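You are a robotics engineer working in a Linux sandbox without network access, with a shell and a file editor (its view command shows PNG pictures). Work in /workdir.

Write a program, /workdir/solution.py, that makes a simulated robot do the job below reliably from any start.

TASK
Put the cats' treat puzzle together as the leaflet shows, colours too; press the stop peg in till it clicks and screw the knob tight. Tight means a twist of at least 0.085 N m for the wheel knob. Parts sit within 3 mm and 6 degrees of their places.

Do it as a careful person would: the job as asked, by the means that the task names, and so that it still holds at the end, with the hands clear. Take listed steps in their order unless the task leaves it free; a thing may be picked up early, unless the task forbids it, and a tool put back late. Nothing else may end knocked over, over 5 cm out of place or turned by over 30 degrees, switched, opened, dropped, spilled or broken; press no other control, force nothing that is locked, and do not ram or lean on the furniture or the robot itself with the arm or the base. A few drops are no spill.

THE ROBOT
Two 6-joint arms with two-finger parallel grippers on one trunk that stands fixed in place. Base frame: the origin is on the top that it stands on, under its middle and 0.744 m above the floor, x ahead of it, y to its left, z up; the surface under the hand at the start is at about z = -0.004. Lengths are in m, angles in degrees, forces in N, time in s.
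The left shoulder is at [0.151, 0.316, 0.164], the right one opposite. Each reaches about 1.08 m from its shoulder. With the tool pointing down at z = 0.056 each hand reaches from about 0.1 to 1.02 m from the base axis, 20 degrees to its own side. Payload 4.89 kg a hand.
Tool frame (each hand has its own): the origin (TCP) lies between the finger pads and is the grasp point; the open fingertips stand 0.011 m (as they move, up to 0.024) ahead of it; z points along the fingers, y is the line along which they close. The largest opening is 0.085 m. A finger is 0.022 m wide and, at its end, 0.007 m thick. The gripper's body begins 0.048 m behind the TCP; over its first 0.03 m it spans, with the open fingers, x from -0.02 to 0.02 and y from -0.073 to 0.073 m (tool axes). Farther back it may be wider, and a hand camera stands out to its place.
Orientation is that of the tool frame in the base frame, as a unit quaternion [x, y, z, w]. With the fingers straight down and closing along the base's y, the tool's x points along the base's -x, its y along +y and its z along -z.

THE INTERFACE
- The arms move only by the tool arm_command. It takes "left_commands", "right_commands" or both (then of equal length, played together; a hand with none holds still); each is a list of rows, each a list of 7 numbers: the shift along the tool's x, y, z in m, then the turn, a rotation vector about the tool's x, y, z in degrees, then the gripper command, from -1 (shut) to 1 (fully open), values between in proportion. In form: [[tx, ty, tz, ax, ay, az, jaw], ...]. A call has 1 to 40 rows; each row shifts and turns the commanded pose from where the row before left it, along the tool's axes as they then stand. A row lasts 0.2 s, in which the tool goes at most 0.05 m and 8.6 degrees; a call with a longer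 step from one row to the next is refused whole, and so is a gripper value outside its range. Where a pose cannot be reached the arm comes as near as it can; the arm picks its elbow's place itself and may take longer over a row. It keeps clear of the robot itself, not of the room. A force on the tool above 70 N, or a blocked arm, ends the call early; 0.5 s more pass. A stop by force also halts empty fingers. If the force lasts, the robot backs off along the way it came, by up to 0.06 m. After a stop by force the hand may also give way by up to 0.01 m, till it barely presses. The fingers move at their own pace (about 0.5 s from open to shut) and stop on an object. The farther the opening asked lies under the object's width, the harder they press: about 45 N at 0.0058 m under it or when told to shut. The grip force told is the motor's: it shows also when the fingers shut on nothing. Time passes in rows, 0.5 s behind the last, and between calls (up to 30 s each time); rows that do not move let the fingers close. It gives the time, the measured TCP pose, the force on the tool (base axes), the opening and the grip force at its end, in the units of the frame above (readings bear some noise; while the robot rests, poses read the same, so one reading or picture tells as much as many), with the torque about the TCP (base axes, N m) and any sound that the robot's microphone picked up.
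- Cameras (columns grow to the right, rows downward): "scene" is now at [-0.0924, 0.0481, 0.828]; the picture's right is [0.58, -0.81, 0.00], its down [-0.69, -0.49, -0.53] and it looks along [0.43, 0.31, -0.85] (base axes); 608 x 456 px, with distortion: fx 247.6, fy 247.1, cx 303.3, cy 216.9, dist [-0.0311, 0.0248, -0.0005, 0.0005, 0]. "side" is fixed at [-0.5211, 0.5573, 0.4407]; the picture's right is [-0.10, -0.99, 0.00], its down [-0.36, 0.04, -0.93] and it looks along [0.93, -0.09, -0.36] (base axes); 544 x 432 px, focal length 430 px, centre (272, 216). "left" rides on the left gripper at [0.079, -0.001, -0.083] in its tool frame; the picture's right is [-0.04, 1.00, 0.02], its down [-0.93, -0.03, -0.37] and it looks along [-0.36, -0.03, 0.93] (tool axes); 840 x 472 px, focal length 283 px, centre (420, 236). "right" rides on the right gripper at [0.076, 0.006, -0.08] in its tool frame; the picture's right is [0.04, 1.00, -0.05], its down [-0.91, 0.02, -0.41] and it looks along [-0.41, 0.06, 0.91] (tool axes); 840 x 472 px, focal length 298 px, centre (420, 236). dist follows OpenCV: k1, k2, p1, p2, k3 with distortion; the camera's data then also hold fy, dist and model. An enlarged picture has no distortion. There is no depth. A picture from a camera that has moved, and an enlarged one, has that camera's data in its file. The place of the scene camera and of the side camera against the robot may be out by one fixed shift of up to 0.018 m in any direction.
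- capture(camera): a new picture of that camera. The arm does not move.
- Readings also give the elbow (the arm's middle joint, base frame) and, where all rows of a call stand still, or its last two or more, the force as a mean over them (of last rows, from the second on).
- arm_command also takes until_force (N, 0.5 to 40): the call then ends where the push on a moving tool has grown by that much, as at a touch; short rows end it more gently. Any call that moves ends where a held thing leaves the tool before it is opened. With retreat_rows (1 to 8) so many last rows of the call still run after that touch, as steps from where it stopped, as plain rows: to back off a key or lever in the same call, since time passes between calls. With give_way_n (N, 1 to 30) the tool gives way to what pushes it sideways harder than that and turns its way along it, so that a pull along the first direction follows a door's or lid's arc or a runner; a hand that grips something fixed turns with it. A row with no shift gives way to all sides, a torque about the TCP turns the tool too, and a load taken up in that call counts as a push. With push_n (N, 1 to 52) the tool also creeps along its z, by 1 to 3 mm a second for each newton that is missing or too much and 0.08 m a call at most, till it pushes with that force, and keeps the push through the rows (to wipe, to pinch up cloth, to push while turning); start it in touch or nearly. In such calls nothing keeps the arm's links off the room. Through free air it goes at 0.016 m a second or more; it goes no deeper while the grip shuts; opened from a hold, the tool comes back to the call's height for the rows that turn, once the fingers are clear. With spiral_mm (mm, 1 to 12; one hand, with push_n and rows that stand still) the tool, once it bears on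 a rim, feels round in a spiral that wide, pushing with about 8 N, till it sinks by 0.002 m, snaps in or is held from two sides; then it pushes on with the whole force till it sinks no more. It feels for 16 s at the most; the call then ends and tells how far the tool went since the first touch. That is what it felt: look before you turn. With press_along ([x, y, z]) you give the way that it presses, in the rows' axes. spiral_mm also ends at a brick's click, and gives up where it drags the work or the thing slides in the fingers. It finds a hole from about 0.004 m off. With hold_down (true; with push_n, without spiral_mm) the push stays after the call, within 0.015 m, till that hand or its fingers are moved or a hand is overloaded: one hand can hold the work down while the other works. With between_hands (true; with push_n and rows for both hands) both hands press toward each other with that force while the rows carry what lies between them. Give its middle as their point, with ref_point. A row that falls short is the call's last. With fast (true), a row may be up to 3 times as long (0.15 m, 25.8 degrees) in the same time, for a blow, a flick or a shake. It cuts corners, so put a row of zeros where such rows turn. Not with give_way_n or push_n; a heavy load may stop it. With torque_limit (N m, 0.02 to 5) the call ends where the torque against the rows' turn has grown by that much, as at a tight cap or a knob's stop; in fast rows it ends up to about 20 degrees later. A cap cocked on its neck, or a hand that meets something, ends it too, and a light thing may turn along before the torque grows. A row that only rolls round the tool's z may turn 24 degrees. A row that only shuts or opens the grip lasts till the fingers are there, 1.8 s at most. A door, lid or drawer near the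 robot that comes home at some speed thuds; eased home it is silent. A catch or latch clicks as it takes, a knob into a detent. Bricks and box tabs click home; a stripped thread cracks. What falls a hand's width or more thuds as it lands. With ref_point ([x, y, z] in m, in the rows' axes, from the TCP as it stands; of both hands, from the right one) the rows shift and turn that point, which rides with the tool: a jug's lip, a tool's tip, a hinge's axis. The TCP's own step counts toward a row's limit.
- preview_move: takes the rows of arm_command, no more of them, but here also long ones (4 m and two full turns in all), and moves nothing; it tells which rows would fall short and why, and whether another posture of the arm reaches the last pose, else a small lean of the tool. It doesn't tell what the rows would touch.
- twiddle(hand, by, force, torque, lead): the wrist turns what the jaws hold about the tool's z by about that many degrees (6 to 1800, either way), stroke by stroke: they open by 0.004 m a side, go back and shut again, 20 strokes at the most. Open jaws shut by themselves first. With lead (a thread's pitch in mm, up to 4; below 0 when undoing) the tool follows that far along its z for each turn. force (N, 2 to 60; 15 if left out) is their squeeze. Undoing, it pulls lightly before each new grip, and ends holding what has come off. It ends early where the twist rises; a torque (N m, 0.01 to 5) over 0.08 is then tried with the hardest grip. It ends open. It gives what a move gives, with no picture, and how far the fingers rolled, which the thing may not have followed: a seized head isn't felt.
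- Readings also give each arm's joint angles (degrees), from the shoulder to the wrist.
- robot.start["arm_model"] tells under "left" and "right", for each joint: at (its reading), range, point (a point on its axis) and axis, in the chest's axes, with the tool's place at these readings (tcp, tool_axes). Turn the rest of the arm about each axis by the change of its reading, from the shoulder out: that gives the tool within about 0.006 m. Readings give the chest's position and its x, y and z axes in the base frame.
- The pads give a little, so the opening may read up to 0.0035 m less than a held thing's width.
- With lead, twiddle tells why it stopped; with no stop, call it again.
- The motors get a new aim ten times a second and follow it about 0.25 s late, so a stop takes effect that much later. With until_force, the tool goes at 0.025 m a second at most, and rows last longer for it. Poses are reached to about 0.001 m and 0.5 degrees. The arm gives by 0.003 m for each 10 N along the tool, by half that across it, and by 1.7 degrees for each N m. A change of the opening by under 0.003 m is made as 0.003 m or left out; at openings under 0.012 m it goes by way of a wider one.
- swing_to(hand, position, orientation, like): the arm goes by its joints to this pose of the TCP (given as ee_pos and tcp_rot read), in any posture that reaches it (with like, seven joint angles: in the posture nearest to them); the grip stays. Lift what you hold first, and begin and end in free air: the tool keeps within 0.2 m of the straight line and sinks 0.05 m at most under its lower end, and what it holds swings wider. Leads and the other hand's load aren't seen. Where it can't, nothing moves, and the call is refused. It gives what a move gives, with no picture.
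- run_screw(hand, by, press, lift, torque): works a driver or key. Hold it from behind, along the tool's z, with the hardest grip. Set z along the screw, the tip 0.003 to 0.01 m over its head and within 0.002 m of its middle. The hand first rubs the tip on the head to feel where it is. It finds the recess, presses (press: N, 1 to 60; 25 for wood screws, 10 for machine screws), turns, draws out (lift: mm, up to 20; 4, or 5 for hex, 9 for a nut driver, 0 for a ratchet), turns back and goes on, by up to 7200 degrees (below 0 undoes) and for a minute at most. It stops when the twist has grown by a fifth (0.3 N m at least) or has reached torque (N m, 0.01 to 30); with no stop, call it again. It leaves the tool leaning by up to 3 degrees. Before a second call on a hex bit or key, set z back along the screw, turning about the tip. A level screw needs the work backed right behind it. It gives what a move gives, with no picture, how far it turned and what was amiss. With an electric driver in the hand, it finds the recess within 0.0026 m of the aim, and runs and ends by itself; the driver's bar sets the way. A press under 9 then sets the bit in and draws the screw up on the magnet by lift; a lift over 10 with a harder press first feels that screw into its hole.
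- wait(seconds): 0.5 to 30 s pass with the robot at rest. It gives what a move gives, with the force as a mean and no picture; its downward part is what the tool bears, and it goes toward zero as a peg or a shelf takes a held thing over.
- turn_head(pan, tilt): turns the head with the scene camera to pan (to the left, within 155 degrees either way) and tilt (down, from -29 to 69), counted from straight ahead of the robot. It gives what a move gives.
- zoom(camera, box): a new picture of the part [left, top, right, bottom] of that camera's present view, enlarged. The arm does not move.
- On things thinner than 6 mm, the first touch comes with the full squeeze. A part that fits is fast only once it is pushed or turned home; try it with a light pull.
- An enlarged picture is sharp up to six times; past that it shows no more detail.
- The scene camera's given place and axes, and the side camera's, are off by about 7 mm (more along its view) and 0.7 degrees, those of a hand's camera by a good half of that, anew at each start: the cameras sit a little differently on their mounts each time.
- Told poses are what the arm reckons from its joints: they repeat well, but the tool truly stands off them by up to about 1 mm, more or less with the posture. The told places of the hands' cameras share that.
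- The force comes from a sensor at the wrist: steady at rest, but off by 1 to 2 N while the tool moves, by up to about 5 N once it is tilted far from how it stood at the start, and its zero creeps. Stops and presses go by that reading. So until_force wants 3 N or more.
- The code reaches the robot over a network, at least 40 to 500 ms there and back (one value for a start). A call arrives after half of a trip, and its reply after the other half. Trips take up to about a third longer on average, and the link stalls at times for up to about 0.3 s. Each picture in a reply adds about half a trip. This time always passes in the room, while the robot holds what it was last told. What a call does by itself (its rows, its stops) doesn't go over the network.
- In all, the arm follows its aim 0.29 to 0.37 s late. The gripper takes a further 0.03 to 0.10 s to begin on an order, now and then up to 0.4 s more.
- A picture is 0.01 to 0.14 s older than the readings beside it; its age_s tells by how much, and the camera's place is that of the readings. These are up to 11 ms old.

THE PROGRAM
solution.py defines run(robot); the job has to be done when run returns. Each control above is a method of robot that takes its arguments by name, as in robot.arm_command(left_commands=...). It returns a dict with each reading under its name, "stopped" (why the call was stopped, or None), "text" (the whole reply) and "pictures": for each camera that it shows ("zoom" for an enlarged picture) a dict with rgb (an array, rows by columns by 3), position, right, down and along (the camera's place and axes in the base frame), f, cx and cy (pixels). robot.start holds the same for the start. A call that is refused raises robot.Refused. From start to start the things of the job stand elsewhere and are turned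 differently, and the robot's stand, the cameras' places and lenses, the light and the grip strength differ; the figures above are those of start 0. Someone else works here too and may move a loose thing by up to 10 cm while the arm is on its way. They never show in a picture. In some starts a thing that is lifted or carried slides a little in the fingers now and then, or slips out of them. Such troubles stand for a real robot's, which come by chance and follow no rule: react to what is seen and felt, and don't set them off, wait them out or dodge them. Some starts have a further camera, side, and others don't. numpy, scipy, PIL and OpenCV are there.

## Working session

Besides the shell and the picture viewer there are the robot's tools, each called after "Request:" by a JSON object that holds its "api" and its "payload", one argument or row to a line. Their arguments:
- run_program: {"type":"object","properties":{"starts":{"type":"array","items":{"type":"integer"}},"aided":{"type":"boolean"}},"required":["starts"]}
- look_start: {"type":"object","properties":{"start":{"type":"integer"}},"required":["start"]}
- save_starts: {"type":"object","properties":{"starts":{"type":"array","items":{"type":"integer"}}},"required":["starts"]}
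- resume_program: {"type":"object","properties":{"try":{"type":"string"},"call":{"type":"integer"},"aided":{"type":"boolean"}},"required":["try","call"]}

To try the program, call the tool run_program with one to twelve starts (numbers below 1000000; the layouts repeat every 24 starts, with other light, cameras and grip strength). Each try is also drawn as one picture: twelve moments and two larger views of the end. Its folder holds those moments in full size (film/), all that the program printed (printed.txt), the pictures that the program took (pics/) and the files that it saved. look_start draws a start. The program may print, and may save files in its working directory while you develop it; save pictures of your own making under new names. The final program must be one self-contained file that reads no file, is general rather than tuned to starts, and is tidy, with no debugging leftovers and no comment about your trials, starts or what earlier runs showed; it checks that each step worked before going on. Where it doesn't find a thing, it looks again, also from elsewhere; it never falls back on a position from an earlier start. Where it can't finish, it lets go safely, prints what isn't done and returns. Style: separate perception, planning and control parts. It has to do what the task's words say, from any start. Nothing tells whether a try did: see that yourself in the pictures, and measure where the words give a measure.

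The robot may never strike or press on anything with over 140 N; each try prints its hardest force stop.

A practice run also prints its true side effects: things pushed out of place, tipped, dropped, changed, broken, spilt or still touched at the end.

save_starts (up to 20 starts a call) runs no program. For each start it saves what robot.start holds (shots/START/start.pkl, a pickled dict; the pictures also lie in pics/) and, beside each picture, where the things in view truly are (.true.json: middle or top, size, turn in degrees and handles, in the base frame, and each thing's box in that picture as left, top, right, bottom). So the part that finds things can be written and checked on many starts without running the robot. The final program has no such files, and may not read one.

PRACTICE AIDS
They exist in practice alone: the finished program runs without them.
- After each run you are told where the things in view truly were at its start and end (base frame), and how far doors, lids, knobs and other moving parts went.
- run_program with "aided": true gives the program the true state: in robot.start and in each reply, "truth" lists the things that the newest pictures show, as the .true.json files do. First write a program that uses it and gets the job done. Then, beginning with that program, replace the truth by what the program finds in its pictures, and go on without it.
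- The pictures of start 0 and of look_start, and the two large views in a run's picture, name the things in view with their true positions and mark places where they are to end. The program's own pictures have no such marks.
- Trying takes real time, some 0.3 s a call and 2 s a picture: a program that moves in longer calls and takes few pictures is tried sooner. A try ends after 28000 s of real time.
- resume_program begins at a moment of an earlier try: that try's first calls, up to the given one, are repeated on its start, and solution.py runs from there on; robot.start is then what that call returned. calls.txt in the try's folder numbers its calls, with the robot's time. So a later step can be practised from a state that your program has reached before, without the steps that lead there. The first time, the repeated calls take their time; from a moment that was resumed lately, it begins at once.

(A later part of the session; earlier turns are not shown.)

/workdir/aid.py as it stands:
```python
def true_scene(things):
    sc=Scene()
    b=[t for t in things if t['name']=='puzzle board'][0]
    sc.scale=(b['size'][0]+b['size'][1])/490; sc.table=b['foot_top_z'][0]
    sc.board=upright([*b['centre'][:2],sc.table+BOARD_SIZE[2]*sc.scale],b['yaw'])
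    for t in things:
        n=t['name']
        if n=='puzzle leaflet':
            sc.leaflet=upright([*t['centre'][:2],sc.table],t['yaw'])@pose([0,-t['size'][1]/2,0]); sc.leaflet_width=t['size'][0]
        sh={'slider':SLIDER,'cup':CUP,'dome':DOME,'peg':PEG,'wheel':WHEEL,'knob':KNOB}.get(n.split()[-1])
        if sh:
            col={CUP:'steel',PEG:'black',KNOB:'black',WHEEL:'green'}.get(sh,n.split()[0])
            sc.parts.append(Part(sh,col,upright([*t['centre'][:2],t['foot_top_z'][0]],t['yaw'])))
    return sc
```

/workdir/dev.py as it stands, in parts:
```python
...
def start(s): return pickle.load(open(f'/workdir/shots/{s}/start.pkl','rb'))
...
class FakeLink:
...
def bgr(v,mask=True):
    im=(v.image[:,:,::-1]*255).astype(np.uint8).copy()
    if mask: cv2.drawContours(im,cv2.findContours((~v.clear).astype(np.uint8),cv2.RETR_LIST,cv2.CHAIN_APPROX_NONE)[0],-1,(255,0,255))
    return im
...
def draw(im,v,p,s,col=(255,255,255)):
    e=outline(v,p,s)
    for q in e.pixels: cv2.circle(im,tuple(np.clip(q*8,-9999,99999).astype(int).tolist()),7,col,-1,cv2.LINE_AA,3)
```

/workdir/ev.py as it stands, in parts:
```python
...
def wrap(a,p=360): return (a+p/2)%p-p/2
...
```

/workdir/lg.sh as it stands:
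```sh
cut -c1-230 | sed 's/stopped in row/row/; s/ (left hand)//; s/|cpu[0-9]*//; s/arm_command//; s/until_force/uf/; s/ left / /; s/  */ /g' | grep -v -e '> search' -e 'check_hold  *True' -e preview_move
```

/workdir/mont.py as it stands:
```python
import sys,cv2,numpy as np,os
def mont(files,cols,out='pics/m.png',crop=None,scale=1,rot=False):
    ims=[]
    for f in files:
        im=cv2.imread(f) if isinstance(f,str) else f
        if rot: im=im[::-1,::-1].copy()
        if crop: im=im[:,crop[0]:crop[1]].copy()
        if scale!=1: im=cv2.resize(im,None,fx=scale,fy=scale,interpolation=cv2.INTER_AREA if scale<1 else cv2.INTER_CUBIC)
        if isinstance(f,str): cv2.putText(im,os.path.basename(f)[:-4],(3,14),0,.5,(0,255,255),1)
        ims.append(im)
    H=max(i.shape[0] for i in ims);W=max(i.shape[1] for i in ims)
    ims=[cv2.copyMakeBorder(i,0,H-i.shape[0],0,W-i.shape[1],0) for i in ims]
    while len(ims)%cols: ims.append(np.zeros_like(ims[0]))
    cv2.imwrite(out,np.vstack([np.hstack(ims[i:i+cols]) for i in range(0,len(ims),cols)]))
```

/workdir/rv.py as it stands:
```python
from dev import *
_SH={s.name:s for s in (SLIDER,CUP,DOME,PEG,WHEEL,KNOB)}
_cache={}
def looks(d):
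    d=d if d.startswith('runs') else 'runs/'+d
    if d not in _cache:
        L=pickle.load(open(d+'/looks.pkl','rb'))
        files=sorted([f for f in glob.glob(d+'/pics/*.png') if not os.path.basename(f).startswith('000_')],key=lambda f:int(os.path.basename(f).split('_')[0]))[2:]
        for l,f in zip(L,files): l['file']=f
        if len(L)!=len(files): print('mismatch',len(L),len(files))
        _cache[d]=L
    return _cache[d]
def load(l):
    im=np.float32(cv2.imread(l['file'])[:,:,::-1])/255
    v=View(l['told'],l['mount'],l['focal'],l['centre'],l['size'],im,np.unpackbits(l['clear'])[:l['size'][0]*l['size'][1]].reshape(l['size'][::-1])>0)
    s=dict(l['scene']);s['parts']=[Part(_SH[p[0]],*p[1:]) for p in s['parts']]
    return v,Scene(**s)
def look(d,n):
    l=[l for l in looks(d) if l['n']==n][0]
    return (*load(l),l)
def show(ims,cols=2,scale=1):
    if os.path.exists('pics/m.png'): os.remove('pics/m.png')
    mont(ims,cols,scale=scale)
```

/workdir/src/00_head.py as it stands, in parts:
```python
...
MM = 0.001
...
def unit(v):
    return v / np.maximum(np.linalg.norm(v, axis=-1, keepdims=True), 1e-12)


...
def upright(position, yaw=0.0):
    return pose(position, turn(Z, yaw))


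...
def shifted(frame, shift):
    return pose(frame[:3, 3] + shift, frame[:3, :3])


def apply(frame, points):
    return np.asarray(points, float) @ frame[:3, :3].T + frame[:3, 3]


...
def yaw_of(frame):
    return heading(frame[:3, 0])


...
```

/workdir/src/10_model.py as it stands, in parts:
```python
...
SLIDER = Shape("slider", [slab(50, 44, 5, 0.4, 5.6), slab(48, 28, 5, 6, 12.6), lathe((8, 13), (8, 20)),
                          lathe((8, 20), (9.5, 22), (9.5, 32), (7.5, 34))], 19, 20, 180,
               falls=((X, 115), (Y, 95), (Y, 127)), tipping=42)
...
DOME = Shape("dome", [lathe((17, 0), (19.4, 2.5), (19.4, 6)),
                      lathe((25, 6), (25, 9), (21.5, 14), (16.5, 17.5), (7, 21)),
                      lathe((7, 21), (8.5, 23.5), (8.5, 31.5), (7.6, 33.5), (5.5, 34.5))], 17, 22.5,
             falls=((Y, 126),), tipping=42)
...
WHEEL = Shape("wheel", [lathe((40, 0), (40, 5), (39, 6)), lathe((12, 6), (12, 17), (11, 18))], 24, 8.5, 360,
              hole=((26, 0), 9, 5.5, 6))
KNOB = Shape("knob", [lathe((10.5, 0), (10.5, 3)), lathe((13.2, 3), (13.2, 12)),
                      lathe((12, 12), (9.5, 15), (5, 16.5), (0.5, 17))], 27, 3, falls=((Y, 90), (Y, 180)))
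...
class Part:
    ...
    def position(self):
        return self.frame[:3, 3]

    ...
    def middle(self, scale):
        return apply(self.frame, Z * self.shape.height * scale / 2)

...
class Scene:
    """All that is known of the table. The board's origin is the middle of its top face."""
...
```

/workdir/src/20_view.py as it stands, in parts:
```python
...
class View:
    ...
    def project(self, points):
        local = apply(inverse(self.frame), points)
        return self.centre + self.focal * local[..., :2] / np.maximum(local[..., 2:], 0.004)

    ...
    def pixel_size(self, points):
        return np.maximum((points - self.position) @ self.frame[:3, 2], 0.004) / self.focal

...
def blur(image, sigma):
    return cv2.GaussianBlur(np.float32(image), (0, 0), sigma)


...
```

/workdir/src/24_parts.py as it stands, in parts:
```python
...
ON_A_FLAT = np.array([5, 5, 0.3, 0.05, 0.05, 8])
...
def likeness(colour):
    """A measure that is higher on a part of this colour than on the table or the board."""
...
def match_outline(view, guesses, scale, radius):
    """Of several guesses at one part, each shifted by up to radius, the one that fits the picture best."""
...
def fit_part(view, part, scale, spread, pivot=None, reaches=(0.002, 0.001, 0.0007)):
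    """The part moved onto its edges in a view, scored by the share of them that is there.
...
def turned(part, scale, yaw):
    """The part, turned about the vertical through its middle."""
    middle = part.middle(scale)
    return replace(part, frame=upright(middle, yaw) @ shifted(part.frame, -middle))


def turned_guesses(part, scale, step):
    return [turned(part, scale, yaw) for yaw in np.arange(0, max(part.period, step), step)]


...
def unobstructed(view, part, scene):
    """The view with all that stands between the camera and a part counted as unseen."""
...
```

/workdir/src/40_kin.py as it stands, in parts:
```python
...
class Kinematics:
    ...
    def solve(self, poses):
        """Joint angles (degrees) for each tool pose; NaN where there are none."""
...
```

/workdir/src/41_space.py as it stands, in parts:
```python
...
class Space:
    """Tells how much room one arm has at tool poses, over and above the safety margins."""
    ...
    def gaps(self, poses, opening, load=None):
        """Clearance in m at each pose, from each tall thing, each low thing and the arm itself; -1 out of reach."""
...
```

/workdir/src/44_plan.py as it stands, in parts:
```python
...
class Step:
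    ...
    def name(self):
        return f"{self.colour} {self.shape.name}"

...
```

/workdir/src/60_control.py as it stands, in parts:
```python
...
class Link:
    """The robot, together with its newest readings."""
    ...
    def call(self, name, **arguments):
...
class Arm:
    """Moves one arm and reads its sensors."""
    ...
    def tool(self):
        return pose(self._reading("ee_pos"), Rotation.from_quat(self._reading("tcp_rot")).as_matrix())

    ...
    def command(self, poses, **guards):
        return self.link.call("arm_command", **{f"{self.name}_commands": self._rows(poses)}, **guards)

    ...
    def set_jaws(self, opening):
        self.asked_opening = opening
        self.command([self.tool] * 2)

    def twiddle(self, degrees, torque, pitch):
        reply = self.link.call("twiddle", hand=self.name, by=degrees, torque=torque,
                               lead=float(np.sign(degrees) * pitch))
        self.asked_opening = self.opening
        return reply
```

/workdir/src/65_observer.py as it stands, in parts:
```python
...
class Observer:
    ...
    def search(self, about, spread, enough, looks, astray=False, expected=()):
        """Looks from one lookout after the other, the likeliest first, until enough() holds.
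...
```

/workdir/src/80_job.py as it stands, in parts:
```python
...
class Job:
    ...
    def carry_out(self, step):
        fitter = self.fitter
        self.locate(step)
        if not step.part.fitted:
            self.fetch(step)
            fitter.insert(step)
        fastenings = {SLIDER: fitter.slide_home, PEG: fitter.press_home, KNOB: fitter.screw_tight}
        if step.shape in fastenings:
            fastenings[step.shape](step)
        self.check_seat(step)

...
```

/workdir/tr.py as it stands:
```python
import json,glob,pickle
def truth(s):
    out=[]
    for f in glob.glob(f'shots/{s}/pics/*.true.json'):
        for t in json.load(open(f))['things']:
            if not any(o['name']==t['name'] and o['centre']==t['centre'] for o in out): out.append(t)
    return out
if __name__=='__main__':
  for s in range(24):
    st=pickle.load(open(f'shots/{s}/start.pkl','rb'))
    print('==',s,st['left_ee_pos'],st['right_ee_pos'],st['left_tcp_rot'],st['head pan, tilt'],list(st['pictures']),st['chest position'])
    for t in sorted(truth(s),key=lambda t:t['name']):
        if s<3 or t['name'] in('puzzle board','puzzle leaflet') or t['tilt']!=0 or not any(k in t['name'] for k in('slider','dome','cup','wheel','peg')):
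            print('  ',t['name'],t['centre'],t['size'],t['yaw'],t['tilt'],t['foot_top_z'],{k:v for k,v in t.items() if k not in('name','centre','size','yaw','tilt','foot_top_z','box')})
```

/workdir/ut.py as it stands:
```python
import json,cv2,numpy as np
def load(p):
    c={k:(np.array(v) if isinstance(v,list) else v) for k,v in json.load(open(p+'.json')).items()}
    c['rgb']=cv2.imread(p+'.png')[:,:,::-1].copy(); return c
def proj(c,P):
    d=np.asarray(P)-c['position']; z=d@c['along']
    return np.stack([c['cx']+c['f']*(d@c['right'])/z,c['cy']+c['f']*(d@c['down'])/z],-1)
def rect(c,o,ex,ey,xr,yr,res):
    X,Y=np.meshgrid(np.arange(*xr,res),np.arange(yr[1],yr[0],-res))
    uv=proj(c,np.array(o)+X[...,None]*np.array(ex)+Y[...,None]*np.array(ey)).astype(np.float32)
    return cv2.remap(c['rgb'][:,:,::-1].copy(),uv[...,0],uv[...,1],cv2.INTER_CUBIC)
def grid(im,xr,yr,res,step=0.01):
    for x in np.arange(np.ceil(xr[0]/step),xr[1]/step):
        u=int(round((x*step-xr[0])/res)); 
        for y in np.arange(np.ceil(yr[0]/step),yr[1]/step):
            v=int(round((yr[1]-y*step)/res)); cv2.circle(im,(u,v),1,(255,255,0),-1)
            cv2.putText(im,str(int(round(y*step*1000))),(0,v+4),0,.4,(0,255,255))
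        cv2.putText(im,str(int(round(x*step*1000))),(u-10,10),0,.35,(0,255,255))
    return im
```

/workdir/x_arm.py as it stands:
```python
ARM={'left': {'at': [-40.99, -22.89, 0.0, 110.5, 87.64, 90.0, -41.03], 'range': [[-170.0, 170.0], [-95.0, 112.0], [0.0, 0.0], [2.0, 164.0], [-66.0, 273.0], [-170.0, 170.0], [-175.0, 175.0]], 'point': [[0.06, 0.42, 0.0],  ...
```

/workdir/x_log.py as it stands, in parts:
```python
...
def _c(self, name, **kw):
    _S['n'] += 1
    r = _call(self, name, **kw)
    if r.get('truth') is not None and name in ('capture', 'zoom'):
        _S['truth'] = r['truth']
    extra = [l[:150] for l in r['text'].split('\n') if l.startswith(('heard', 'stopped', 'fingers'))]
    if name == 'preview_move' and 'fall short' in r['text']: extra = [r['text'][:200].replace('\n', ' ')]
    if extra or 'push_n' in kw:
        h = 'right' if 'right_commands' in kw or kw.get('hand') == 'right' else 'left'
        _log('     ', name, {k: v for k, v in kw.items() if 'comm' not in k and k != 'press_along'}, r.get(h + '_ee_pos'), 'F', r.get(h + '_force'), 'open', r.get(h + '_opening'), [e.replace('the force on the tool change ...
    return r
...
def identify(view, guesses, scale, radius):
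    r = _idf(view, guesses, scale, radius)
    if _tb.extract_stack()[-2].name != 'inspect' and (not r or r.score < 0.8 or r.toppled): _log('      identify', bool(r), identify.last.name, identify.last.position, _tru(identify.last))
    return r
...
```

```bash
cd /workdir && cat > t_prev.py <<'E'
from dev import *
P=pickle.load(open('runs/020_start16/prev.pkl','rb'))
link=FakeLink(start(16));L=Arm(link,'left');R=Arm(link,'right');K=L.body.kinematics
data=[]
for poses,n,t in P:
    m=re.search(r'\(row (\d+): ([^;]*); short by ([\d.]+) m',t)
    if not m:
        data+=[(p,1) for p in poses[n:]];continue
    k=int(m.group(1))-1
    if k<n+3 or 'body' not in m.group(2): continue
    back=float(m.group(3));d=unit(poses[k-1][:3,3]-poses[k][:3,3])
    data+=[(p,1) for p in poses[n:k-2]]+[(shifted(poses[k],d*back),0)]
T=np.array([d[0] for d in data]);ok=np.array([d[1] for d in data])>0
A=K.solve(T)
E
python3 - <<'E'
exec(open('t_prev.py').read())
print(Counter(re.sub(r'[\d.]+','#',re.search(r'\(row.*?;',t).group(0)) if 'fall short' in t else 'ok' for _,_,t in P)); print([t[:300] for _,_,t in P if 'fall short' in t][:2])
print(K.base,len(T),(~ok).sum())
sc=Scene(table=-0.2);sp=Space(sc,L.body,R.body)
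for op in (0.0,0.085):
    G=sp.gaps(T,op);col=G[:,len(sp.tall)+1];own=G[:,-1]
    print(op,'column gap at boundary',np.percentile(col[~ok],[0,10,50,90,100])/MM,'own',np.percentile(own[~ok],[0,10,50,90,100])/MM, 'min',np.percentile(np.minimum(own,col)[~ok],[0,10,50,90,100])/MM)
print(np.percentile(A[~ok],[0,10,50,90,100],axis=0));print(np.percentile(A[ok],[0,10,50,90,100],axis=0))
E
```

```text
Counter({'ok': 404, "(row #: the arm would meet the robot's body;": 96})
["left hand would fall short: row 23, 24 (row 23: the arm would meet the robot's body; short by 0.003 m and 0.0 degrees; no clear posture reaches the last pose from here; it does with the tool turned by [-2.0, 14.0, -4.0] degrees about the base axes)", "left hand would fall short: row 5, 6, 7, 8, 9, 10, 11, 12, 13, 14, 15, 16, 17, 18, 19, 20, 21, 22, 23, 24, 25 (row 5: the arm would meet the robot's body; short by 0.019 m and 10.0 degrees; another posture of the arm reaches the last pose)"]
[0.06  0.42  0.164] 10325 83
0.0 column gap at boundary [-5.511  5.435  7.102 56.746 89.547] own [-11.275  -2.642  18.374  19.78   41.252] min [-11.275  -2.642   6.532   7.951  29.352]
0.085 column gap at boundary [-5.511  5.435  7.102 49.25  68.102] own [-11.275  -2.642  18.289  19.724  30.177] min [-11.275  -2.642   6.502   7.896  17.396]
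[[ -81.955  -41.466  135.765   71.886   58.338 -168.96 ]
 [ -69.616  -28.04   148.275   93.471   76.711 -135.258]
 [ -33.527  -21.887  158.922  135.028   90.      -9.03 ]
 [  -8.121  -16.403  159.14   140.283  104.688   68.93 ]
 [  30.539   16.748  159.874  190.462  134.981  128.23 ]]
[[ -86.746  -45.533  100.998   66.676   49.492 -171.679]
 [ -53.887  -31.057  129.56    88.277   77.161 -142.44 ]
 [ -23.697  -16.325  142.668  112.782   90.     -11.26 ]
 [   1.314   -0.82   153.39   135.182  116.77   120.861]
 [  36.77    18.971  159.597  185.25   134.992  168.67 ]]
```

```bash
cd /workdir && python3 - <<'E'
exec(open('t_prev.py').read())
sc=Scene(table=-0.2);sp=Space(sc,L.body,R.body)
G=sp.gaps(T,0.0);col=G[:,len(sp.tall)+1];own=G[:,-1]
print(K.limits[2])
i=np.where(~ok&((A[:,2]<158.6)|(A[:,2]>159.4)))[0]
for k in i[np.argsort(A[i,2])]: print(A[k].round(1),round(col[k]/MM,1),round(own[k]/MM,1),round(G[k].min()/MM,1))
E
```

```text
[  2. 164.]
[-70.4 -20.  135.8  71.9  78.7  11.5] 89.5 29.4 29.4
[ -1.2 -38.9 143.5  83.1 111.5 -43. ] 24.7 26.8 24.7
[-78.1 -16.3 146.8  85.9  83.3   6.8] 54.9 -0.4 -0.4
[-77.4 -26.1 147.6  91.5  90.6  -1. ] 50.2 -3.9 -3.9
[-82.  -27.9 147.8  90.4  84.5   9.5] 61.6 -1.8 -1.8
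[-65.4 -25.  148.   93.2  93.   -5.2] 40.6 -1.7 -1.7
[-33.5 -24.8 148.2  93.5  88.8   2. ] 57.2 -5.0 -5.0
[-45.6 -25.2 148.2  93.2  87.9   3.6] 60.8 -5.4 -5.4
[-75.7 -39.9 148.3  93.5  88.3   6.2] 63.6 -4.4 -4.4
[-22.6 -16.8 148.4  96.3 120.  -35.3] 24.4 41.3 24.4
[-40.3 -41.5 148.5  92.5  86.2  14.2] 59.5 -2.0 -2.0
[-65.6 -38.2 151.   98.8  84.6  20.5] 61.1 -0.8 -0.8
[-18.6 -17.4 151.3 103.9  91.5  -2.5] 45.5 -5.4 -5.4
[-43.7 -27.5 151.3  95.7  79.1  19.4] 59.0 -0.2 -0.2
[-75.9 -19.3 151.4  93.5  64.8  28. ] 58.2 19.5 19.5
[-35.9 -19.  152.3 104.2  82.5  13.1] 52.1 -2.8 -2.8
[-64.5 -30.9 152.5 106.7  88.    7.4] 51.3 -6.1 -6.1
[-68.2 -28.2 154.  111.1  93.  -11.4] 32.2 -1.2 -1.2
[ -71.7  -24.7  155.2  101.5   81.8 -165.6] 32.6 7.3 7.3
[-24.5 -27.3 155.6 114.   85.5  17. ] 29.8 -0.6 -0.6
[ -37.4  -28.1  157.2  102.    76.6 -155.6] 19.2 8.3 8.3
[-52.  -14.8 159.4 110.8  58.3  38.1] 3.8 15.7 3.8
[ -24.3  -14.8  159.4  152.8  102.6 -123.7] 3.8 15.6 3.8
[ -4.    9.5 159.8 170.8 135.  -92.1] 1.2 13.1 1.2
[-42.1  -7.2 159.9 165.6  97.7  30.2] 0.6 12.5 0.6
```

```bash
cd /workdir && head -c 300 x_arm.py; echo; cat build.py; cat > x_test.py <<'E'
def run(robot):
    robot.start.setdefault('arm_model',ARM)
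    link=Link(robot);arm=Arm(link,'left');arm.asked_opening=arm.opening
    def st(tag,r):
        T=robot.capture(camera='left')['truth']
        print(tag,r['time_s'],r.get('fingers rolled'),(r['stopped'] or '')[:70],'tq',r['left_ft_torque'],'grip',r['left_grip_force'],'open',r['left_opening'],'yaw %.1f'%yaw_of(arm.tool),[(t['name'][-5:],t['yaw']) for t in T if t['name'] in('puzzle board','wheel knob','treat wheel')],re.findall('heard.*',r['text']))
    st('0',link.call('wait',seconds=0.5))
    st('tw',arm.twiddle(900,0.05,1.0))
    arm.set_jaws(0.017);st('shut',link.readings)
    for k in range(4):
        r=arm.command([arm.tool@upright(0*Z,1.0*(i+1)) for i in range(30)],torque_limit=0.13);st('turn',r)
        st('wait',link.call('wait',seconds=0.5))
E
python3 build.py x_arm.py x_test.py
```

```text
ARM={'left': {'at': [-40.99, -22.89, 0.0, 110.5, 87.64, 90.0, -41.03], 'range': [[-170.0, 170.0], [-95.0, 112.0], [0.0, 0.0], [2.0, 164.0], [-66.0, 273.0], [-170.0, 170.0], [-175.0, 175.0]], 'point': [[0.06, 0.42, 0.0], [0.1505, 0.3158, 0.0], [0.1505, 0.3158, 0.0], [-0.0602, 0.3063, 0.3916], [0.2355
import glob,sys
txt=''.join(open(f).read() for f in sorted(glob.glob('src/*.py')))
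for f in sys.argv[1:]: txt+='\n\n'+open(f).read()
open('solution.py','w').write(txt.rstrip()+'\n')
compile(txt,'solution.py','exec')
```

Request:
{"api": "resume_program", "payload": {
  "try": "019_start4",
  "call": 377,
  "aided": true
}}

```text
start 4: the program ran to its end; ended at 660 s after 22 calls; force stops 0; side effects: tp knob is still touched; picture: runs/021_start4/film.png
truly, at the start (base frame, m): puzzle board middle [0.39, 0.313, 0.02], turned -126.0 degrees; blue slider middle [0.436, 0.684, 0.011], turned -75.0 degrees; treat cup middle [0.38, 0.532, 0.009], turned -107.0 degrees; blue dome middle [0.608, 0.474, 0.012], turned -106.0 degrees; yellow slider middle [0.149, 0.027, 0.011], turned -134.0 degrees; treat cup middle [0.177, 0.299, 0.009], turned -113.0 degrees; yellow dome middle [0.581, 0.623, 0.012], turned -117.0 degrees; red slider middle [0.18, 0.142, 0.011], turned -29.0 degrees; treat cup middle [0.48, 0.767, 0.009], turned -151.0 degrees; red dome middle [0.586, 0.771, 0.012], turned -132.0 degrees; treat wheel middle [0.29, 0.138, 0.004], turned -142.0 degrees; stop peg middle [0.107, 0.171, 0.009], turned -96.0 degrees; wheel knob middle [0.014, 0.168, 0.003], turned -156.0 degrees; puzzle leaflet middle [0.699, 0.24, 0.133], turned -118.0 degrees
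truly, at the end (base frame, m): puzzle board middle [0.402, 0.309, 0.02], turned -136.0 degrees; blue slider middle [0.433, 0.405, 0.036], turned -136.0 degrees; treat cup middle [0.51, 0.355, 0.022], turned -150.0 degrees; blue dome middle [0.463, 0.308, 0.046], turned -123.0 degrees; yellow slider middle [0.398, 0.372, 0.036], turned 44.0 degrees; treat cup middle [0.463, 0.308, 0.022], turned -56.0 degrees; yellow dome middle [0.414, 0.262, 0.046], turned -163.0 degrees; red slider middle [0.363, 0.339, 0.036], turned 44.0 degrees; treat cup middle [0.415, 0.263, 0.022], turned 148.0 degrees; red dome middle [0.51, 0.354, 0.046], turned -177.0 degrees; treat wheel middle [0.362, 0.212, 0.028], turned -136.0 degrees; stop peg middle [0.327, 0.302, 0.023], turned 2.0 degrees; wheel knob middle [0.362, 0.212, 0.045], turned 158.0 degrees; puzzle leaflet middle [0.699, 0.24, 0.133], turned -118.0 degrees
0 593.4 None  tq [-0.01, -0.04, -0.04] grip 0.0 open 0.0378 yaw 174.3 [('board', -127.0), ('wheel', -127.0), (' knob', 98.0)] []
tw 643.8 642.0 the twist at the wrist rose to the torque asked for tq [-0.15, -0.08, -0.03] grip 0.1 open 0.0378 yaw 125.2 [('board', -135.0), ('wheel', -135.0), (' knob', 172.0)] []
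shut 646.1 642.0  tq [-0.17, -0.06, -0.02] grip 38.4 open 0.025 yaw 125.2 [('board', -135.0), ('wheel', -135.0), (' knob', 171.0)] []
turn 650.6 None stopped in row 15 (left hand): the torque grew by the amount asked; th tq [0.06, 0.05, 0.09] grip 37.9 open 0.025 yaw 112.7 [('board', -135.0), ('wheel', -135.0), (' knob', 159.0)] []
wait 651.8 None  tq [0.07, 0.02, 0.08] grip 38.7 open 0.025 yaw 112.8 [('board', -135.0), ('wheel', -135.0), (' knob', 159.0)] []
turn 653.1 None stopped in row 3 (left hand): the torque grew by the amount asked; the tq [0.08, -0.01, 0.14] grip 38.6 open 0.025 yaw 112.6 [('board', -135.0), ('wheel', -135.0), (' knob', 159.0)] []
wait 654.3 None  tq [0.1, 0.03, 0.11] grip 37.6 open 0.025 yaw 112.6 [('board', -135.0), ('wheel', -135.0), (' knob', 159.0)] []
turn 655.6 None stopped in row 3 (left hand): the torque grew by the amount asked; the tq [0.07, -0.02, 0.02] grip 38.0 open 0.025 yaw 112.3 [('board', -135.0), ('wheel', -136.0), (' knob', 159.0)] []
wait 656.9 None  tq [0.04, -0.02, -0.01] grip 38.4 open 0.025 yaw 112.3 [('board', -135.0), ('wheel', -136.0), (' knob', 159.0)] []
turn 658.1 None stopped in row 3 (left hand): the torque grew by the amount asked; the tq [0.01, -0.02, -0.02] grip 38.3 open 0.025 yaw 111.8 [('board', -136.0), ('wheel', -136.0), (' knob', 158.0)] []
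wait 659.4 None  tq [0.01, 0.01, -0.04] grip 38.0 open 0.025 yaw 111.9 [('board', -136.0), ('wheel', -136.0), (' knob', 158.0)] []
```

```bash
cd /workdir && cat > x_test.py <<'E'
def run(robot):
    robot.start.setdefault('arm_model',ARM)
    link=Link(robot);arm=Arm(link,'left');arm.asked_opening=arm.opening
    def st(tag,r):
        T=robot.capture(camera='left')['truth']
        print(tag,r.get('fingers rolled'),(r['stopped'] or '')[:50],'tq',r['left_ft_torque'][2],'F',r['left_force'],'grip',r['left_grip_force'],'yaw %.1f'%yaw_of(arm.tool),[t['yaw'] for t in T if t['name'] in('puzzle board','wheel knob')],re.findall('heard.*',r['text']))
    for k in range(3):
        r=link.call('twiddle',hand='left',by=900,torque=0.03,lead=1.0,force=4);st('tw',r)
        if r['fingers rolled']>500: break
    arm.set_jaws(0.017);st('shut',link.readings)
    for k in range(12):
        r=arm.command([arm.tool@upright(0*Z,1.0*(i+1)) for i in range(3)]);st('turn',r)
        if r['left_ft_torque'][2]>0.2: break
E
python3 build.py x_arm.py x_test.py
```

```text
(no output)
```

Request:
{"api": "resume_program", "payload": {
  "try": "019_start4",
  "call": 377,
  "aided": true
}}

```text
start 4: the program ran to its end; ended at 654 s after 16 calls; force stops 0; side effects: tp knob is still touched; picture: runs/022_start4/film.png
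truly, at the start (base frame, m): puzzle board middle [0.39, 0.313, 0.02], turned -126.0 degrees; blue slider middle [0.436, 0.684, 0.011], turned -75.0 degrees; treat cup middle [0.38, 0.532, 0.009], turned -107.0 degrees; blue dome middle [0.608, 0.474, 0.012], turned -106.0 degrees; yellow slider middle [0.149, 0.027, 0.011], turned -134.0 degrees; treat cup middle [0.177, 0.299, 0.009], turned -113.0 degrees; yellow dome middle [0.581, 0.623, 0.012], turned -117.0 degrees; red slider middle [0.18, 0.142, 0.011], turned -29.0 degrees; treat cup middle [0.48, 0.767, 0.009], turned -151.0 degrees; red dome middle [0.586, 0.771, 0.012], turned -132.0 degrees; treat wheel middle [0.29, 0.138, 0.004], turned -142.0 degrees; stop peg middle [0.107, 0.171, 0.009], turned -96.0 degrees; wheel knob middle [0.014, 0.168, 0.003], turned -156.0 degrees; puzzle leaflet middle [0.699, 0.24, 0.133], turned -118.0 degrees
truly, at the end (base frame, m): puzzle board middle [0.39, 0.313, 0.02], turned -129.0 degrees; blue slider middle [0.409, 0.412, 0.036], turned -129.0 degrees; treat cup middle [0.491, 0.371, 0.022], turned -145.0 degrees; blue dome middle [0.449, 0.319, 0.046], turned -115.0 degrees; yellow slider middle [0.379, 0.375, 0.036], turned 51.0 degrees; treat cup middle [0.45, 0.32, 0.022], turned -48.0 degrees; yellow dome middle [0.409, 0.267, 0.046], turned -157.0 degrees; red slider middle [0.349, 0.338, 0.036], turned 51.0 degrees; treat cup middle [0.409, 0.268, 0.022], turned 154.0 degrees; red dome middle [0.491, 0.372, 0.046], turned -170.0 degrees; treat wheel middle [0.362, 0.211, 0.028], turned -130.0 degrees; stop peg middle [0.317, 0.297, 0.023], turned 8.0 degrees; wheel knob middle [0.363, 0.212, 0.045], turned 164.0 degrees; puzzle leaflet middle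 [0.699, 0.24, 0.133], turned -118.0 degrees
tw 616.0 the twist at the wrist rose to the torque asked fo tq -0.04 F [-0.3, 0.3, -0.5] grip 0.1 yaw 136.3 [-127.0, -179.0] []
shut 616.0  tq -0.04 F [-0.1, 0.0, 0.1] grip 38.0 yaw 136.3 [-127.0, -179.0] []
turn None  tq 0.02 F [-0.6, -0.1, -0.1] grip 37.9 yaw 133.4 [-127.0, 178.0] []
turn None  tq 0.03 F [0.4, -0.3, -0.2] grip 37.9 yaw 130.3 [-127.0, 175.0] []
turn None  tq 0.03 F [0.1, -0.3, 0.5] grip 38.1 yaw 127.4 [-127.0, 172.0] []
turn None  tq 0.05 F [-0.3, 0.1, -0.4] grip 38.1 yaw 124.3 [-127.0, 169.0] []
turn None  tq 0.17 F [0.3, -0.1, -0.4] grip 38.1 yaw 121.8 [-127.0, 167.0] []
turn None  tq 0.54 F [-1.4, 0.6, -0.4] grip 38.9 yaw 119.3 [-129.0, 164.0] []
```

```bash
cd /workdir && for s in 2 10; do echo == $s; sed -n '/complete green wheel/,/screw_tight/p' runs/019_start$s/log.txt | sh lg.sh | grep -v -e '> take' -e track_board -e '> insert' -e twiddle | cut -c1-150 | sed 's/in hand: expected//' | head -$([ $s = 2 ] && echo 10 || echo 52); done
```

```text
== 2
[372|559s] > complete green wheel
[374|563s] approach green wheel tilt 0
[375|563s] inspect green wheel True err [0.21 0.49 0.2 ] yaw -4.9 tilt 0/0.0 sc 0.83
[375|563s] !! SETBACK the green wheel has moved
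[377|566s] approach green wheel tilt 0
[378|566s] inspect green wheel True err [0.09 0.17 0.42] yaw -5.3 tilt 0/0.0 sc 0.83
[381|570s] inspect green wheel True err [-0.1 0.23 0.52] yaw -5.6 tilt 0/0.0 sc 0.83
[387|578s]  err [0.48 0.2 0.32] yaw -5.9 tilt 0/0.3 sc 1.00 | fit err [0.24 0.73 0.25] yaw -6.6 tilt 0/0.5 sc 0.82 True
[390|588s] {'uf': 4} [0.3895, 0.3015, 0.054] F [-0.8, 0.8, 2.1] open 0.0248 ['row 34: FORCE']
[390|588s] lower short 0.1
== 10
[316|471s] > complete green wheel
[318|475s] approach green wheel tilt 0
[319|475s] inspect green wheel True err [-0.4 0.33 0.28] yaw -3.2 tilt 0/0.0 sc 0.83
[322|479s] inspect green wheel True err [-0.28 0.37 0.3 ] yaw -7.4 tilt 0/0.0 sc 0.84
[328|486s]  err [-0.86 0.19 0.8 ] yaw -7.1 tilt 0/0.2 sc 1.00 | fit err [-0.41 0.35 0.61] yaw -6.7 tilt 0/0.2 sc 0.92 True
[331|496s] {'uf': 4} [0.2881, -0.0412, 0.0519] F [-0.1, -0.4, 0.3] open 0.0216 ['row 31: FORCE']
[331|496s] lower short 0.3
[335|500s] inspect green wheel True err [ 0.68 -0.91 0.82] yaw -0.6 tilt 0/0.0 sc 0.76
[335|500s] !! SETBACK the green wheel sits off its place
[337|502s] approach green wheel tilt 0
[338|502s] inspect green wheel True err [ 0.71 -1.16 0.45] yaw -0.3 tilt 0/0.0 sc 0.76
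[342|508s] inspect green wheel True err [ 0.15 -0.2 0.67] yaw 0.0 tilt 0/0.0 sc 0.80
[349|516s]  err [ 0.28 -0.62 0.47] yaw -0.7 tilt 0/0.0 sc 1.00 | fit err [ 0.24 -0.18 0.53] yaw -0.9 tilt 0/0.1 sc 0.90 True
[354|528s] {'uf': 4} [0.2882, -0.0425, 0.052] F [-0.3, 0.0, -0.2] open 0.0224 ['row 31: FORCE']
[354|528s] lower short 0.2
[358|531s] inspect green wheel True err [ 0.52 -1.15 0.46] yaw -0.9 tilt 0/0.0 sc 0.76
[358|531s] check_seat green wheel off [ 1.63 0.58 -0.31] 0.0
[358|531s] > complete black knob
[358|531s] approach black knob None
[360|536s] approach black knob tilt 30
[361|536s] inspect black knob True err [1.73 3.04 0.68] yaw 0.0 tilt 0/0.0 sc 0.70
[364|540s] inspect black knob True err [3.69 5.63 0.67] yaw 0.0 tilt 0/0.0 sc 0.74
[367|545s] !! SETBACK the fingers did not shut on the black knob
[368|547s] approach black knob None
[370|549s] approach black knob tilt 30
[371|549s] inspect black knob True err [0.95 2.89 0.67] yaw 0.0 tilt 0/0.0 sc 0.79
[371|549s] !! SETBACK the black knob has moved
[371|549s] approach black knob None
[373|551s] approach black knob tilt 30
[374|551s] inspect black knob True err [0.52 0.9 0.72] yaw 0.0 tilt 0/0.0 sc 0.90
[377|555s] inspect black knob False err [-3.48 0.9 0.72] yaw 0.0 tilt 0/0.0 sc 0.00
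[377|555s] !! SETBACK the black knob is not where it was
[383|562s] identify True black knob [ 0.15 -0.33 0.01] err [ 74.49 -19.07 5.1 ] yaw 0.0 tilt 0/89.1 sc 0.67
[383|562s] scan [ 0.2 -0.1 0.18] missing []
[383|562s] approach black knob None
[385|571s] approach black knob tilt 30
[386|571s] inspect black knob True err [0.18 2.7 0.72] yaw 0.0 tilt 0/0.0 sc 0.78
[389|575s] inspect black knob False err [3.8 7.37 0.71] yaw 0.0 tilt 0/0.0 sc 0.06
[389|575s] !! SETBACK the black knob is not where it was
[394|582s] identify False black knob [ 0.15 -0.33 -0.01] err [ 71.85 -26.72 0.65] yaw 0.0 tilt 0/0.0 sc 0.57
[395|582s] scan [ 0.2 -0.1 0.18] missing []
[395|582s] approach black knob None
[398|596s] approach black knob tilt 45
[399|596s] inspect black knob True err [0.42 0.34 0.69] yaw 0.0 tilt 0/0.0 sc 0.80
[402|600s] inspect black knob True err [0.1 0.15 0.64] yaw 0.0 tilt 0/0.0 sc 0.88
[405|604s] > set_aside 
[408|606s]  err [0.52 0.74 1.25] yaw 0.0 tilt 1/0.6 sc 1.00 | fit err [0.63 0.86 1.13] yaw 0.0 tilt 1/0.5 sc 1.00 True
[412|609s]  err [0.38 0.56 0.28] yaw 0.0 tilt 0/0.4 sc 1.00 | fit err [0.19 0.75 0.27] yaw 0.0 tilt 0/0.4 sc 1.00 True
[416|612s]  err [0.17 0.88 0.18] yaw 0.0 tilt 0/0.1 sc 1.00 | fit err [0.16 1.01 0.18] yaw 0.0 tilt 0/0.1 sc 0.99 True
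[420|614s]  err [0.46 1.01 0.38] yaw 0.0 tilt 0/0.1 sc 1.00 | fit err [0.4 1.11 0.46] yaw 0.0 tilt 0/0.2 sc 0.99 True
[424|617s]  err [-0.28 1.38 0.65] yaw 0.0 tilt 1/0.4 sc 1.00 | fit err [-0.16 0.97 0.63] yaw 0.0 tilt 1/0.3 sc 0.99 True
[428|620s]  err [-0.23 0.08 0.84] yaw 0.0 tilt 0/0.3 sc 1.00 | fit err [-0.25 0.1 0.79] yaw 0.0 tilt 0/0.3 sc 0.99 True
```

```bash
cd /workdir && python3 - <<'E'
from rv import *
ims=[]
for d,n,sh in (('019_start2',375,WHEEL),('019_start10',319,WHEEL),('019_start10',322,WHEEL),('019_start10',361,KNOB),('019_start10',364,KNOB),('019_start10',377,KNOB)):
    v,sc,l=look(d,n)
    p=[p for p in sc.parts if p.shape is sh][0]
    identify(unobstructed(v,p,sc),[p],sc.scale,0.012 if n in (375,319,361) else 0.004)
    im=bgr(v);draw(im,v,identify.last,sc.scale,(0,0,255))
    c=v.project(p.middle(sc.scale));r=1.5*sh.radius*sc.scale/v.pixel_size(p.position)*(1 if sh is WHEEL else 1.5)
    ims.append(cv2.warpAffine(im,np.float32([[220/r,0,220-c[0]*220/r],[0,220/r,220-c[1]*220/r]]),(440,440),flags=cv2.INTER_AREA))
show(ims,3)
E
```

```text
(no output)
```

View /workdir/pics/m.png

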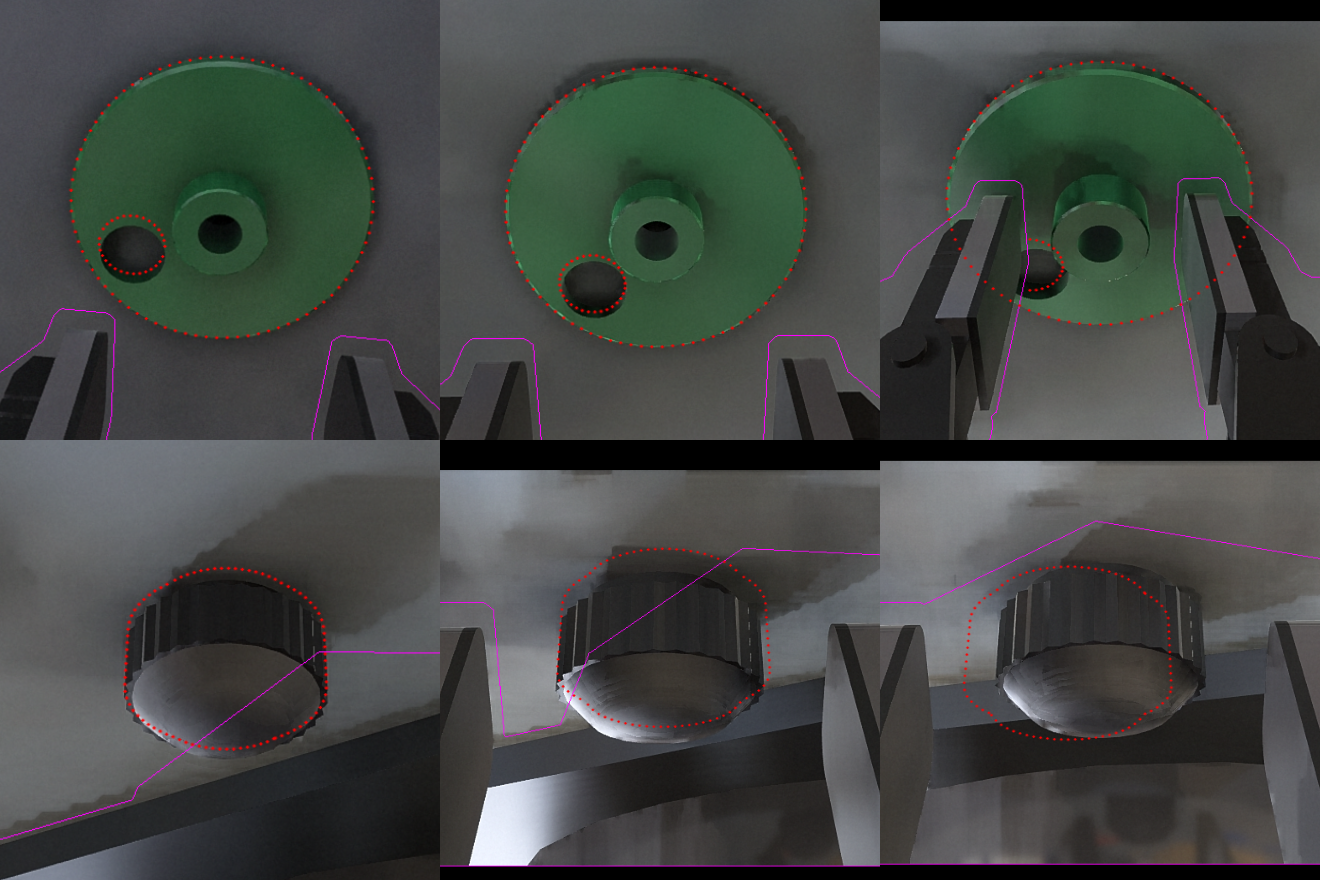

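```bash
cd /workdir && cat > t_insp.py <<'E'
from rv import *
def cases(dirs,only=None):
    for d in dirs:
        names={int(m.group(1)):m.group(2) for m in re.finditer(r'\[(\d+)\|.*?\] +inspect (?:left|right) (.*?) (?:True|False)',open(d+'/log.txt').read())}
        for l in looks(d):
            if l['n'] not in names or 'inspect' not in l['by'] or (only and not any(o in names[l['n']] for o in only)): continue
            v,sc=load(l);c=np.array(v.size)/2
            p=min([p for p in sc.parts if p.name==names[l['n']]],key=lambda p:np.linalg.norm(v.project(p.middle(sc.scale))-c))
            by=[b for b in l['by'][:l['by'].index('inspect')] if b[0]!='<'][-1]
            rad={'take':0.012 if np.linalg.norm(l['tool'][:3,3]-p.middle(sc.scale))>0.06 else 0.004,'check_seat':0.008,'set_aside':0.016,'slide_home':0.012}.get(by,0.004)
            T=[t for t in l['truth'] if t['name'].endswith(p.shape.name.split()[-1]) and (p.colour in t['name'] or p.shape not in (SLIDER,DOME))]
            if not T: continue
            t=min(T,key=lambda t:np.linalg.norm(t['centre']-p.middle(sc.scale)))
            yield d[5:],l['n'],by,rad,unobstructed(v,p,sc),sc,p,t
def err(p,sc,t): return np.linalg.norm((p.middle(sc.scale)-t['centre'])[:2])/MM, (wrap(yaw_of(p.frame)-t['yaw'],p.shape.period) if p.shape.period else 0)
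DIRS=sorted(glob.glob('runs/01[89]_*'))
E
python3 - <<'E'
exec(open('t_insp.py').read())
import time
R=[]
for d,n,by,rad,v,sc,p,t in cases(DIRS,['wheel']):
    if rad<0.005: continue
    s=sc.scale;row=[]
    for step,reaches in ((10,(0.002,0.001,0.0007)),(4,(0.002,0.001,0.0007)),(10,(0.003,0.002,0.001,0.0007))):
        f=fit_part(v,match_outline(v,turned_guesses(p,s,step),s,rad),s,ON_A_FLAT,reaches=reaches);row.append(err(f,sc,t)[1])
    R.append(row)
    if np.abs(row).max()>2: print(d,n,by,np.round(row,1))
print(len(R),np.abs(R).mean(0))
E
```

```text
018_start0 323 take [-0.8 -5.8 -0.5]
018_start0 335 take [-0.9 -5.  -2. ]
019_start0 337 take [-0.9 -5.7  0.1]
019_start10 319 take [-3.2 -0.1 -0.1]
019_start2 375 take [-4.9 -4.9 -4.9]
019_start2 378 take [-5.3 -0.3 -0.3]
019_start2 394 check_seat [-5.2 -0.3 -5.2]
42 [0.976 0.988 0.793]
```

```bash
cd /workdir && python3 - <<'E'
exec(open('t_insp.py').read())
ims=[];im2=[]
for d,n,by,rad,v,sc,p,t in cases(['runs/018_start0','runs/019_start2','runs/019_start10'],['wheel']):
    if n not in (323,375,394,319): continue
    s=sc.scale;q=Part(WHEEL,'green',upright([*t['centre'][:2],p.position[2]],t['yaw']))
    c=v.project(apply(q.frame,np.array([26,0,6])*s));r=0.018/v.pixel_size(p.position)
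    W=np.float32([[160/r,0,160-c[0]*160/r],[0,160/r,160-c[1]*160/r]])
    im=np.uint8(np.clip(v.image[:,:,::-1]**0.6*255,0,255));draw(im,v,q,s,(0,0,255));ims.append(cv2.warpAffine(im,W,(320,320)))
    lk=np.uint8(np.clip(likeness('green')(blur(v.image,1))*200+50,0,255));im2.append(cv2.warpAffine(np.dstack([lk]*3),W,(320,320)))
show(ims+im2,4)
E
```

```text
(no output)
```

View /workdir/pics/m.png

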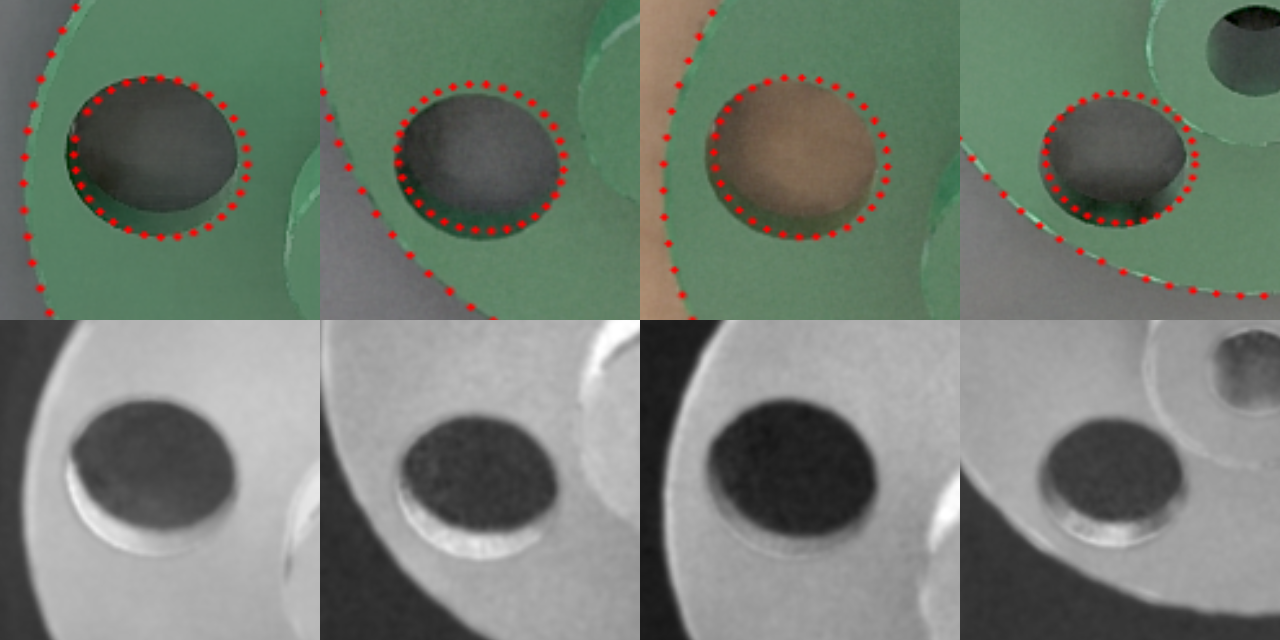

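```bash
cd /workdir && python3 - <<'E'
exec(open('t_insp.py').read())
C=[c for c in cases(DIRS,['wheel']) if c[3]>0.005]
for hole in (((26,0),9,0,6),((27,0),9,0,6),((27,0),9,0.6,6),((27.5,0),9,0.3,6),((27,0),8.7,0.3,6)):
    WHEEL.hole=hole;R=[]
    for d,n,by,rad,v,sc,p,t in C:
        s=sc.scale;f=fit_part(v,match_outline(v,turned_guesses(turned(p,s,n%10),s,10),s,rad),s,ON_A_FLAT);R.append((*err(f,sc,t),f.score))
    R=np.array(R);print(hole,np.abs(R).mean(0),np.abs(R).max(0),R[:,2].min())
E
```

```text
((26, 0), 9, 0, 6) [0.624 0.863 0.841] [1.494 5.877 0.904] 0.7217391304347827
((27, 0), 9, 0, 6) [0.547 1.038 0.936] [1.279 6.747 1.   ] 0.7391304347826086
((27, 0), 9, 0.6, 6) [0.548 0.969 0.931] [1.269 6.195 0.991] 0.7478260869565218
((27.5, 0), 9, 0.3, 6) [0.529 0.882 0.903] [1.19  6.412 0.974] 0.7304347826086957
((27, 0), 8.7, 0.3, 6) [0.528 0.965 0.933] [1.209 7.078 1.   ] 0.7304347826086957
```

```bash
cd /workdir && grep -n "TREAT_HOLE" src/*.py | cut -c1-200; python3 - <<'E'
exec(open('t_insp.py').read())
C=[c for c in cases(DIRS,['wheel']) if c[3]>0.005]
WHEEL.hole=((27,0),9,0,6)
for step,reaches in ((5,(0.002,0.001,0.0007)),(10,(0.003,0.002,0.001,0.0007)),(3,(0.002,0.001,0.0007))):
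    R=[]
    for d,n,by,rad,v,sc,p,t in C:
      for k in (0,3,7):
        s=sc.scale;f=fit_part(v,match_outline(v,turned_guesses(turned(p,s,(n+k)%10),s,step),s,rad),s,ON_A_FLAT,reaches=reaches);R.append((*err(f,sc,t),f.score))
    R=np.array(R);print(step,np.abs(R).mean(0),np.abs(R).max(0),R[:,2].min())
E
```

```text
src/10_model.py:67:TREAT_HOLE_OFFSET, TREAT_HOLE_RADIUS = 26.0, 9.0
src/22_board.py:35:               + [((STUD[0], STUD[1] + side * TREAT_HOLE_OFFSET), TREAT_HOLE_RADIUS) for side in (-1, 1)])
5 [0.545 0.526 0.944] [1.28  6.834 1.   ] 0.7391304347826086
10 [0.546 0.709 0.94 ] [1.299 6.832 1.   ] 0.7304347826086957
3 [0.544 0.36  0.946] [1.284 0.954 1.   ] 0.7391304347826086
```

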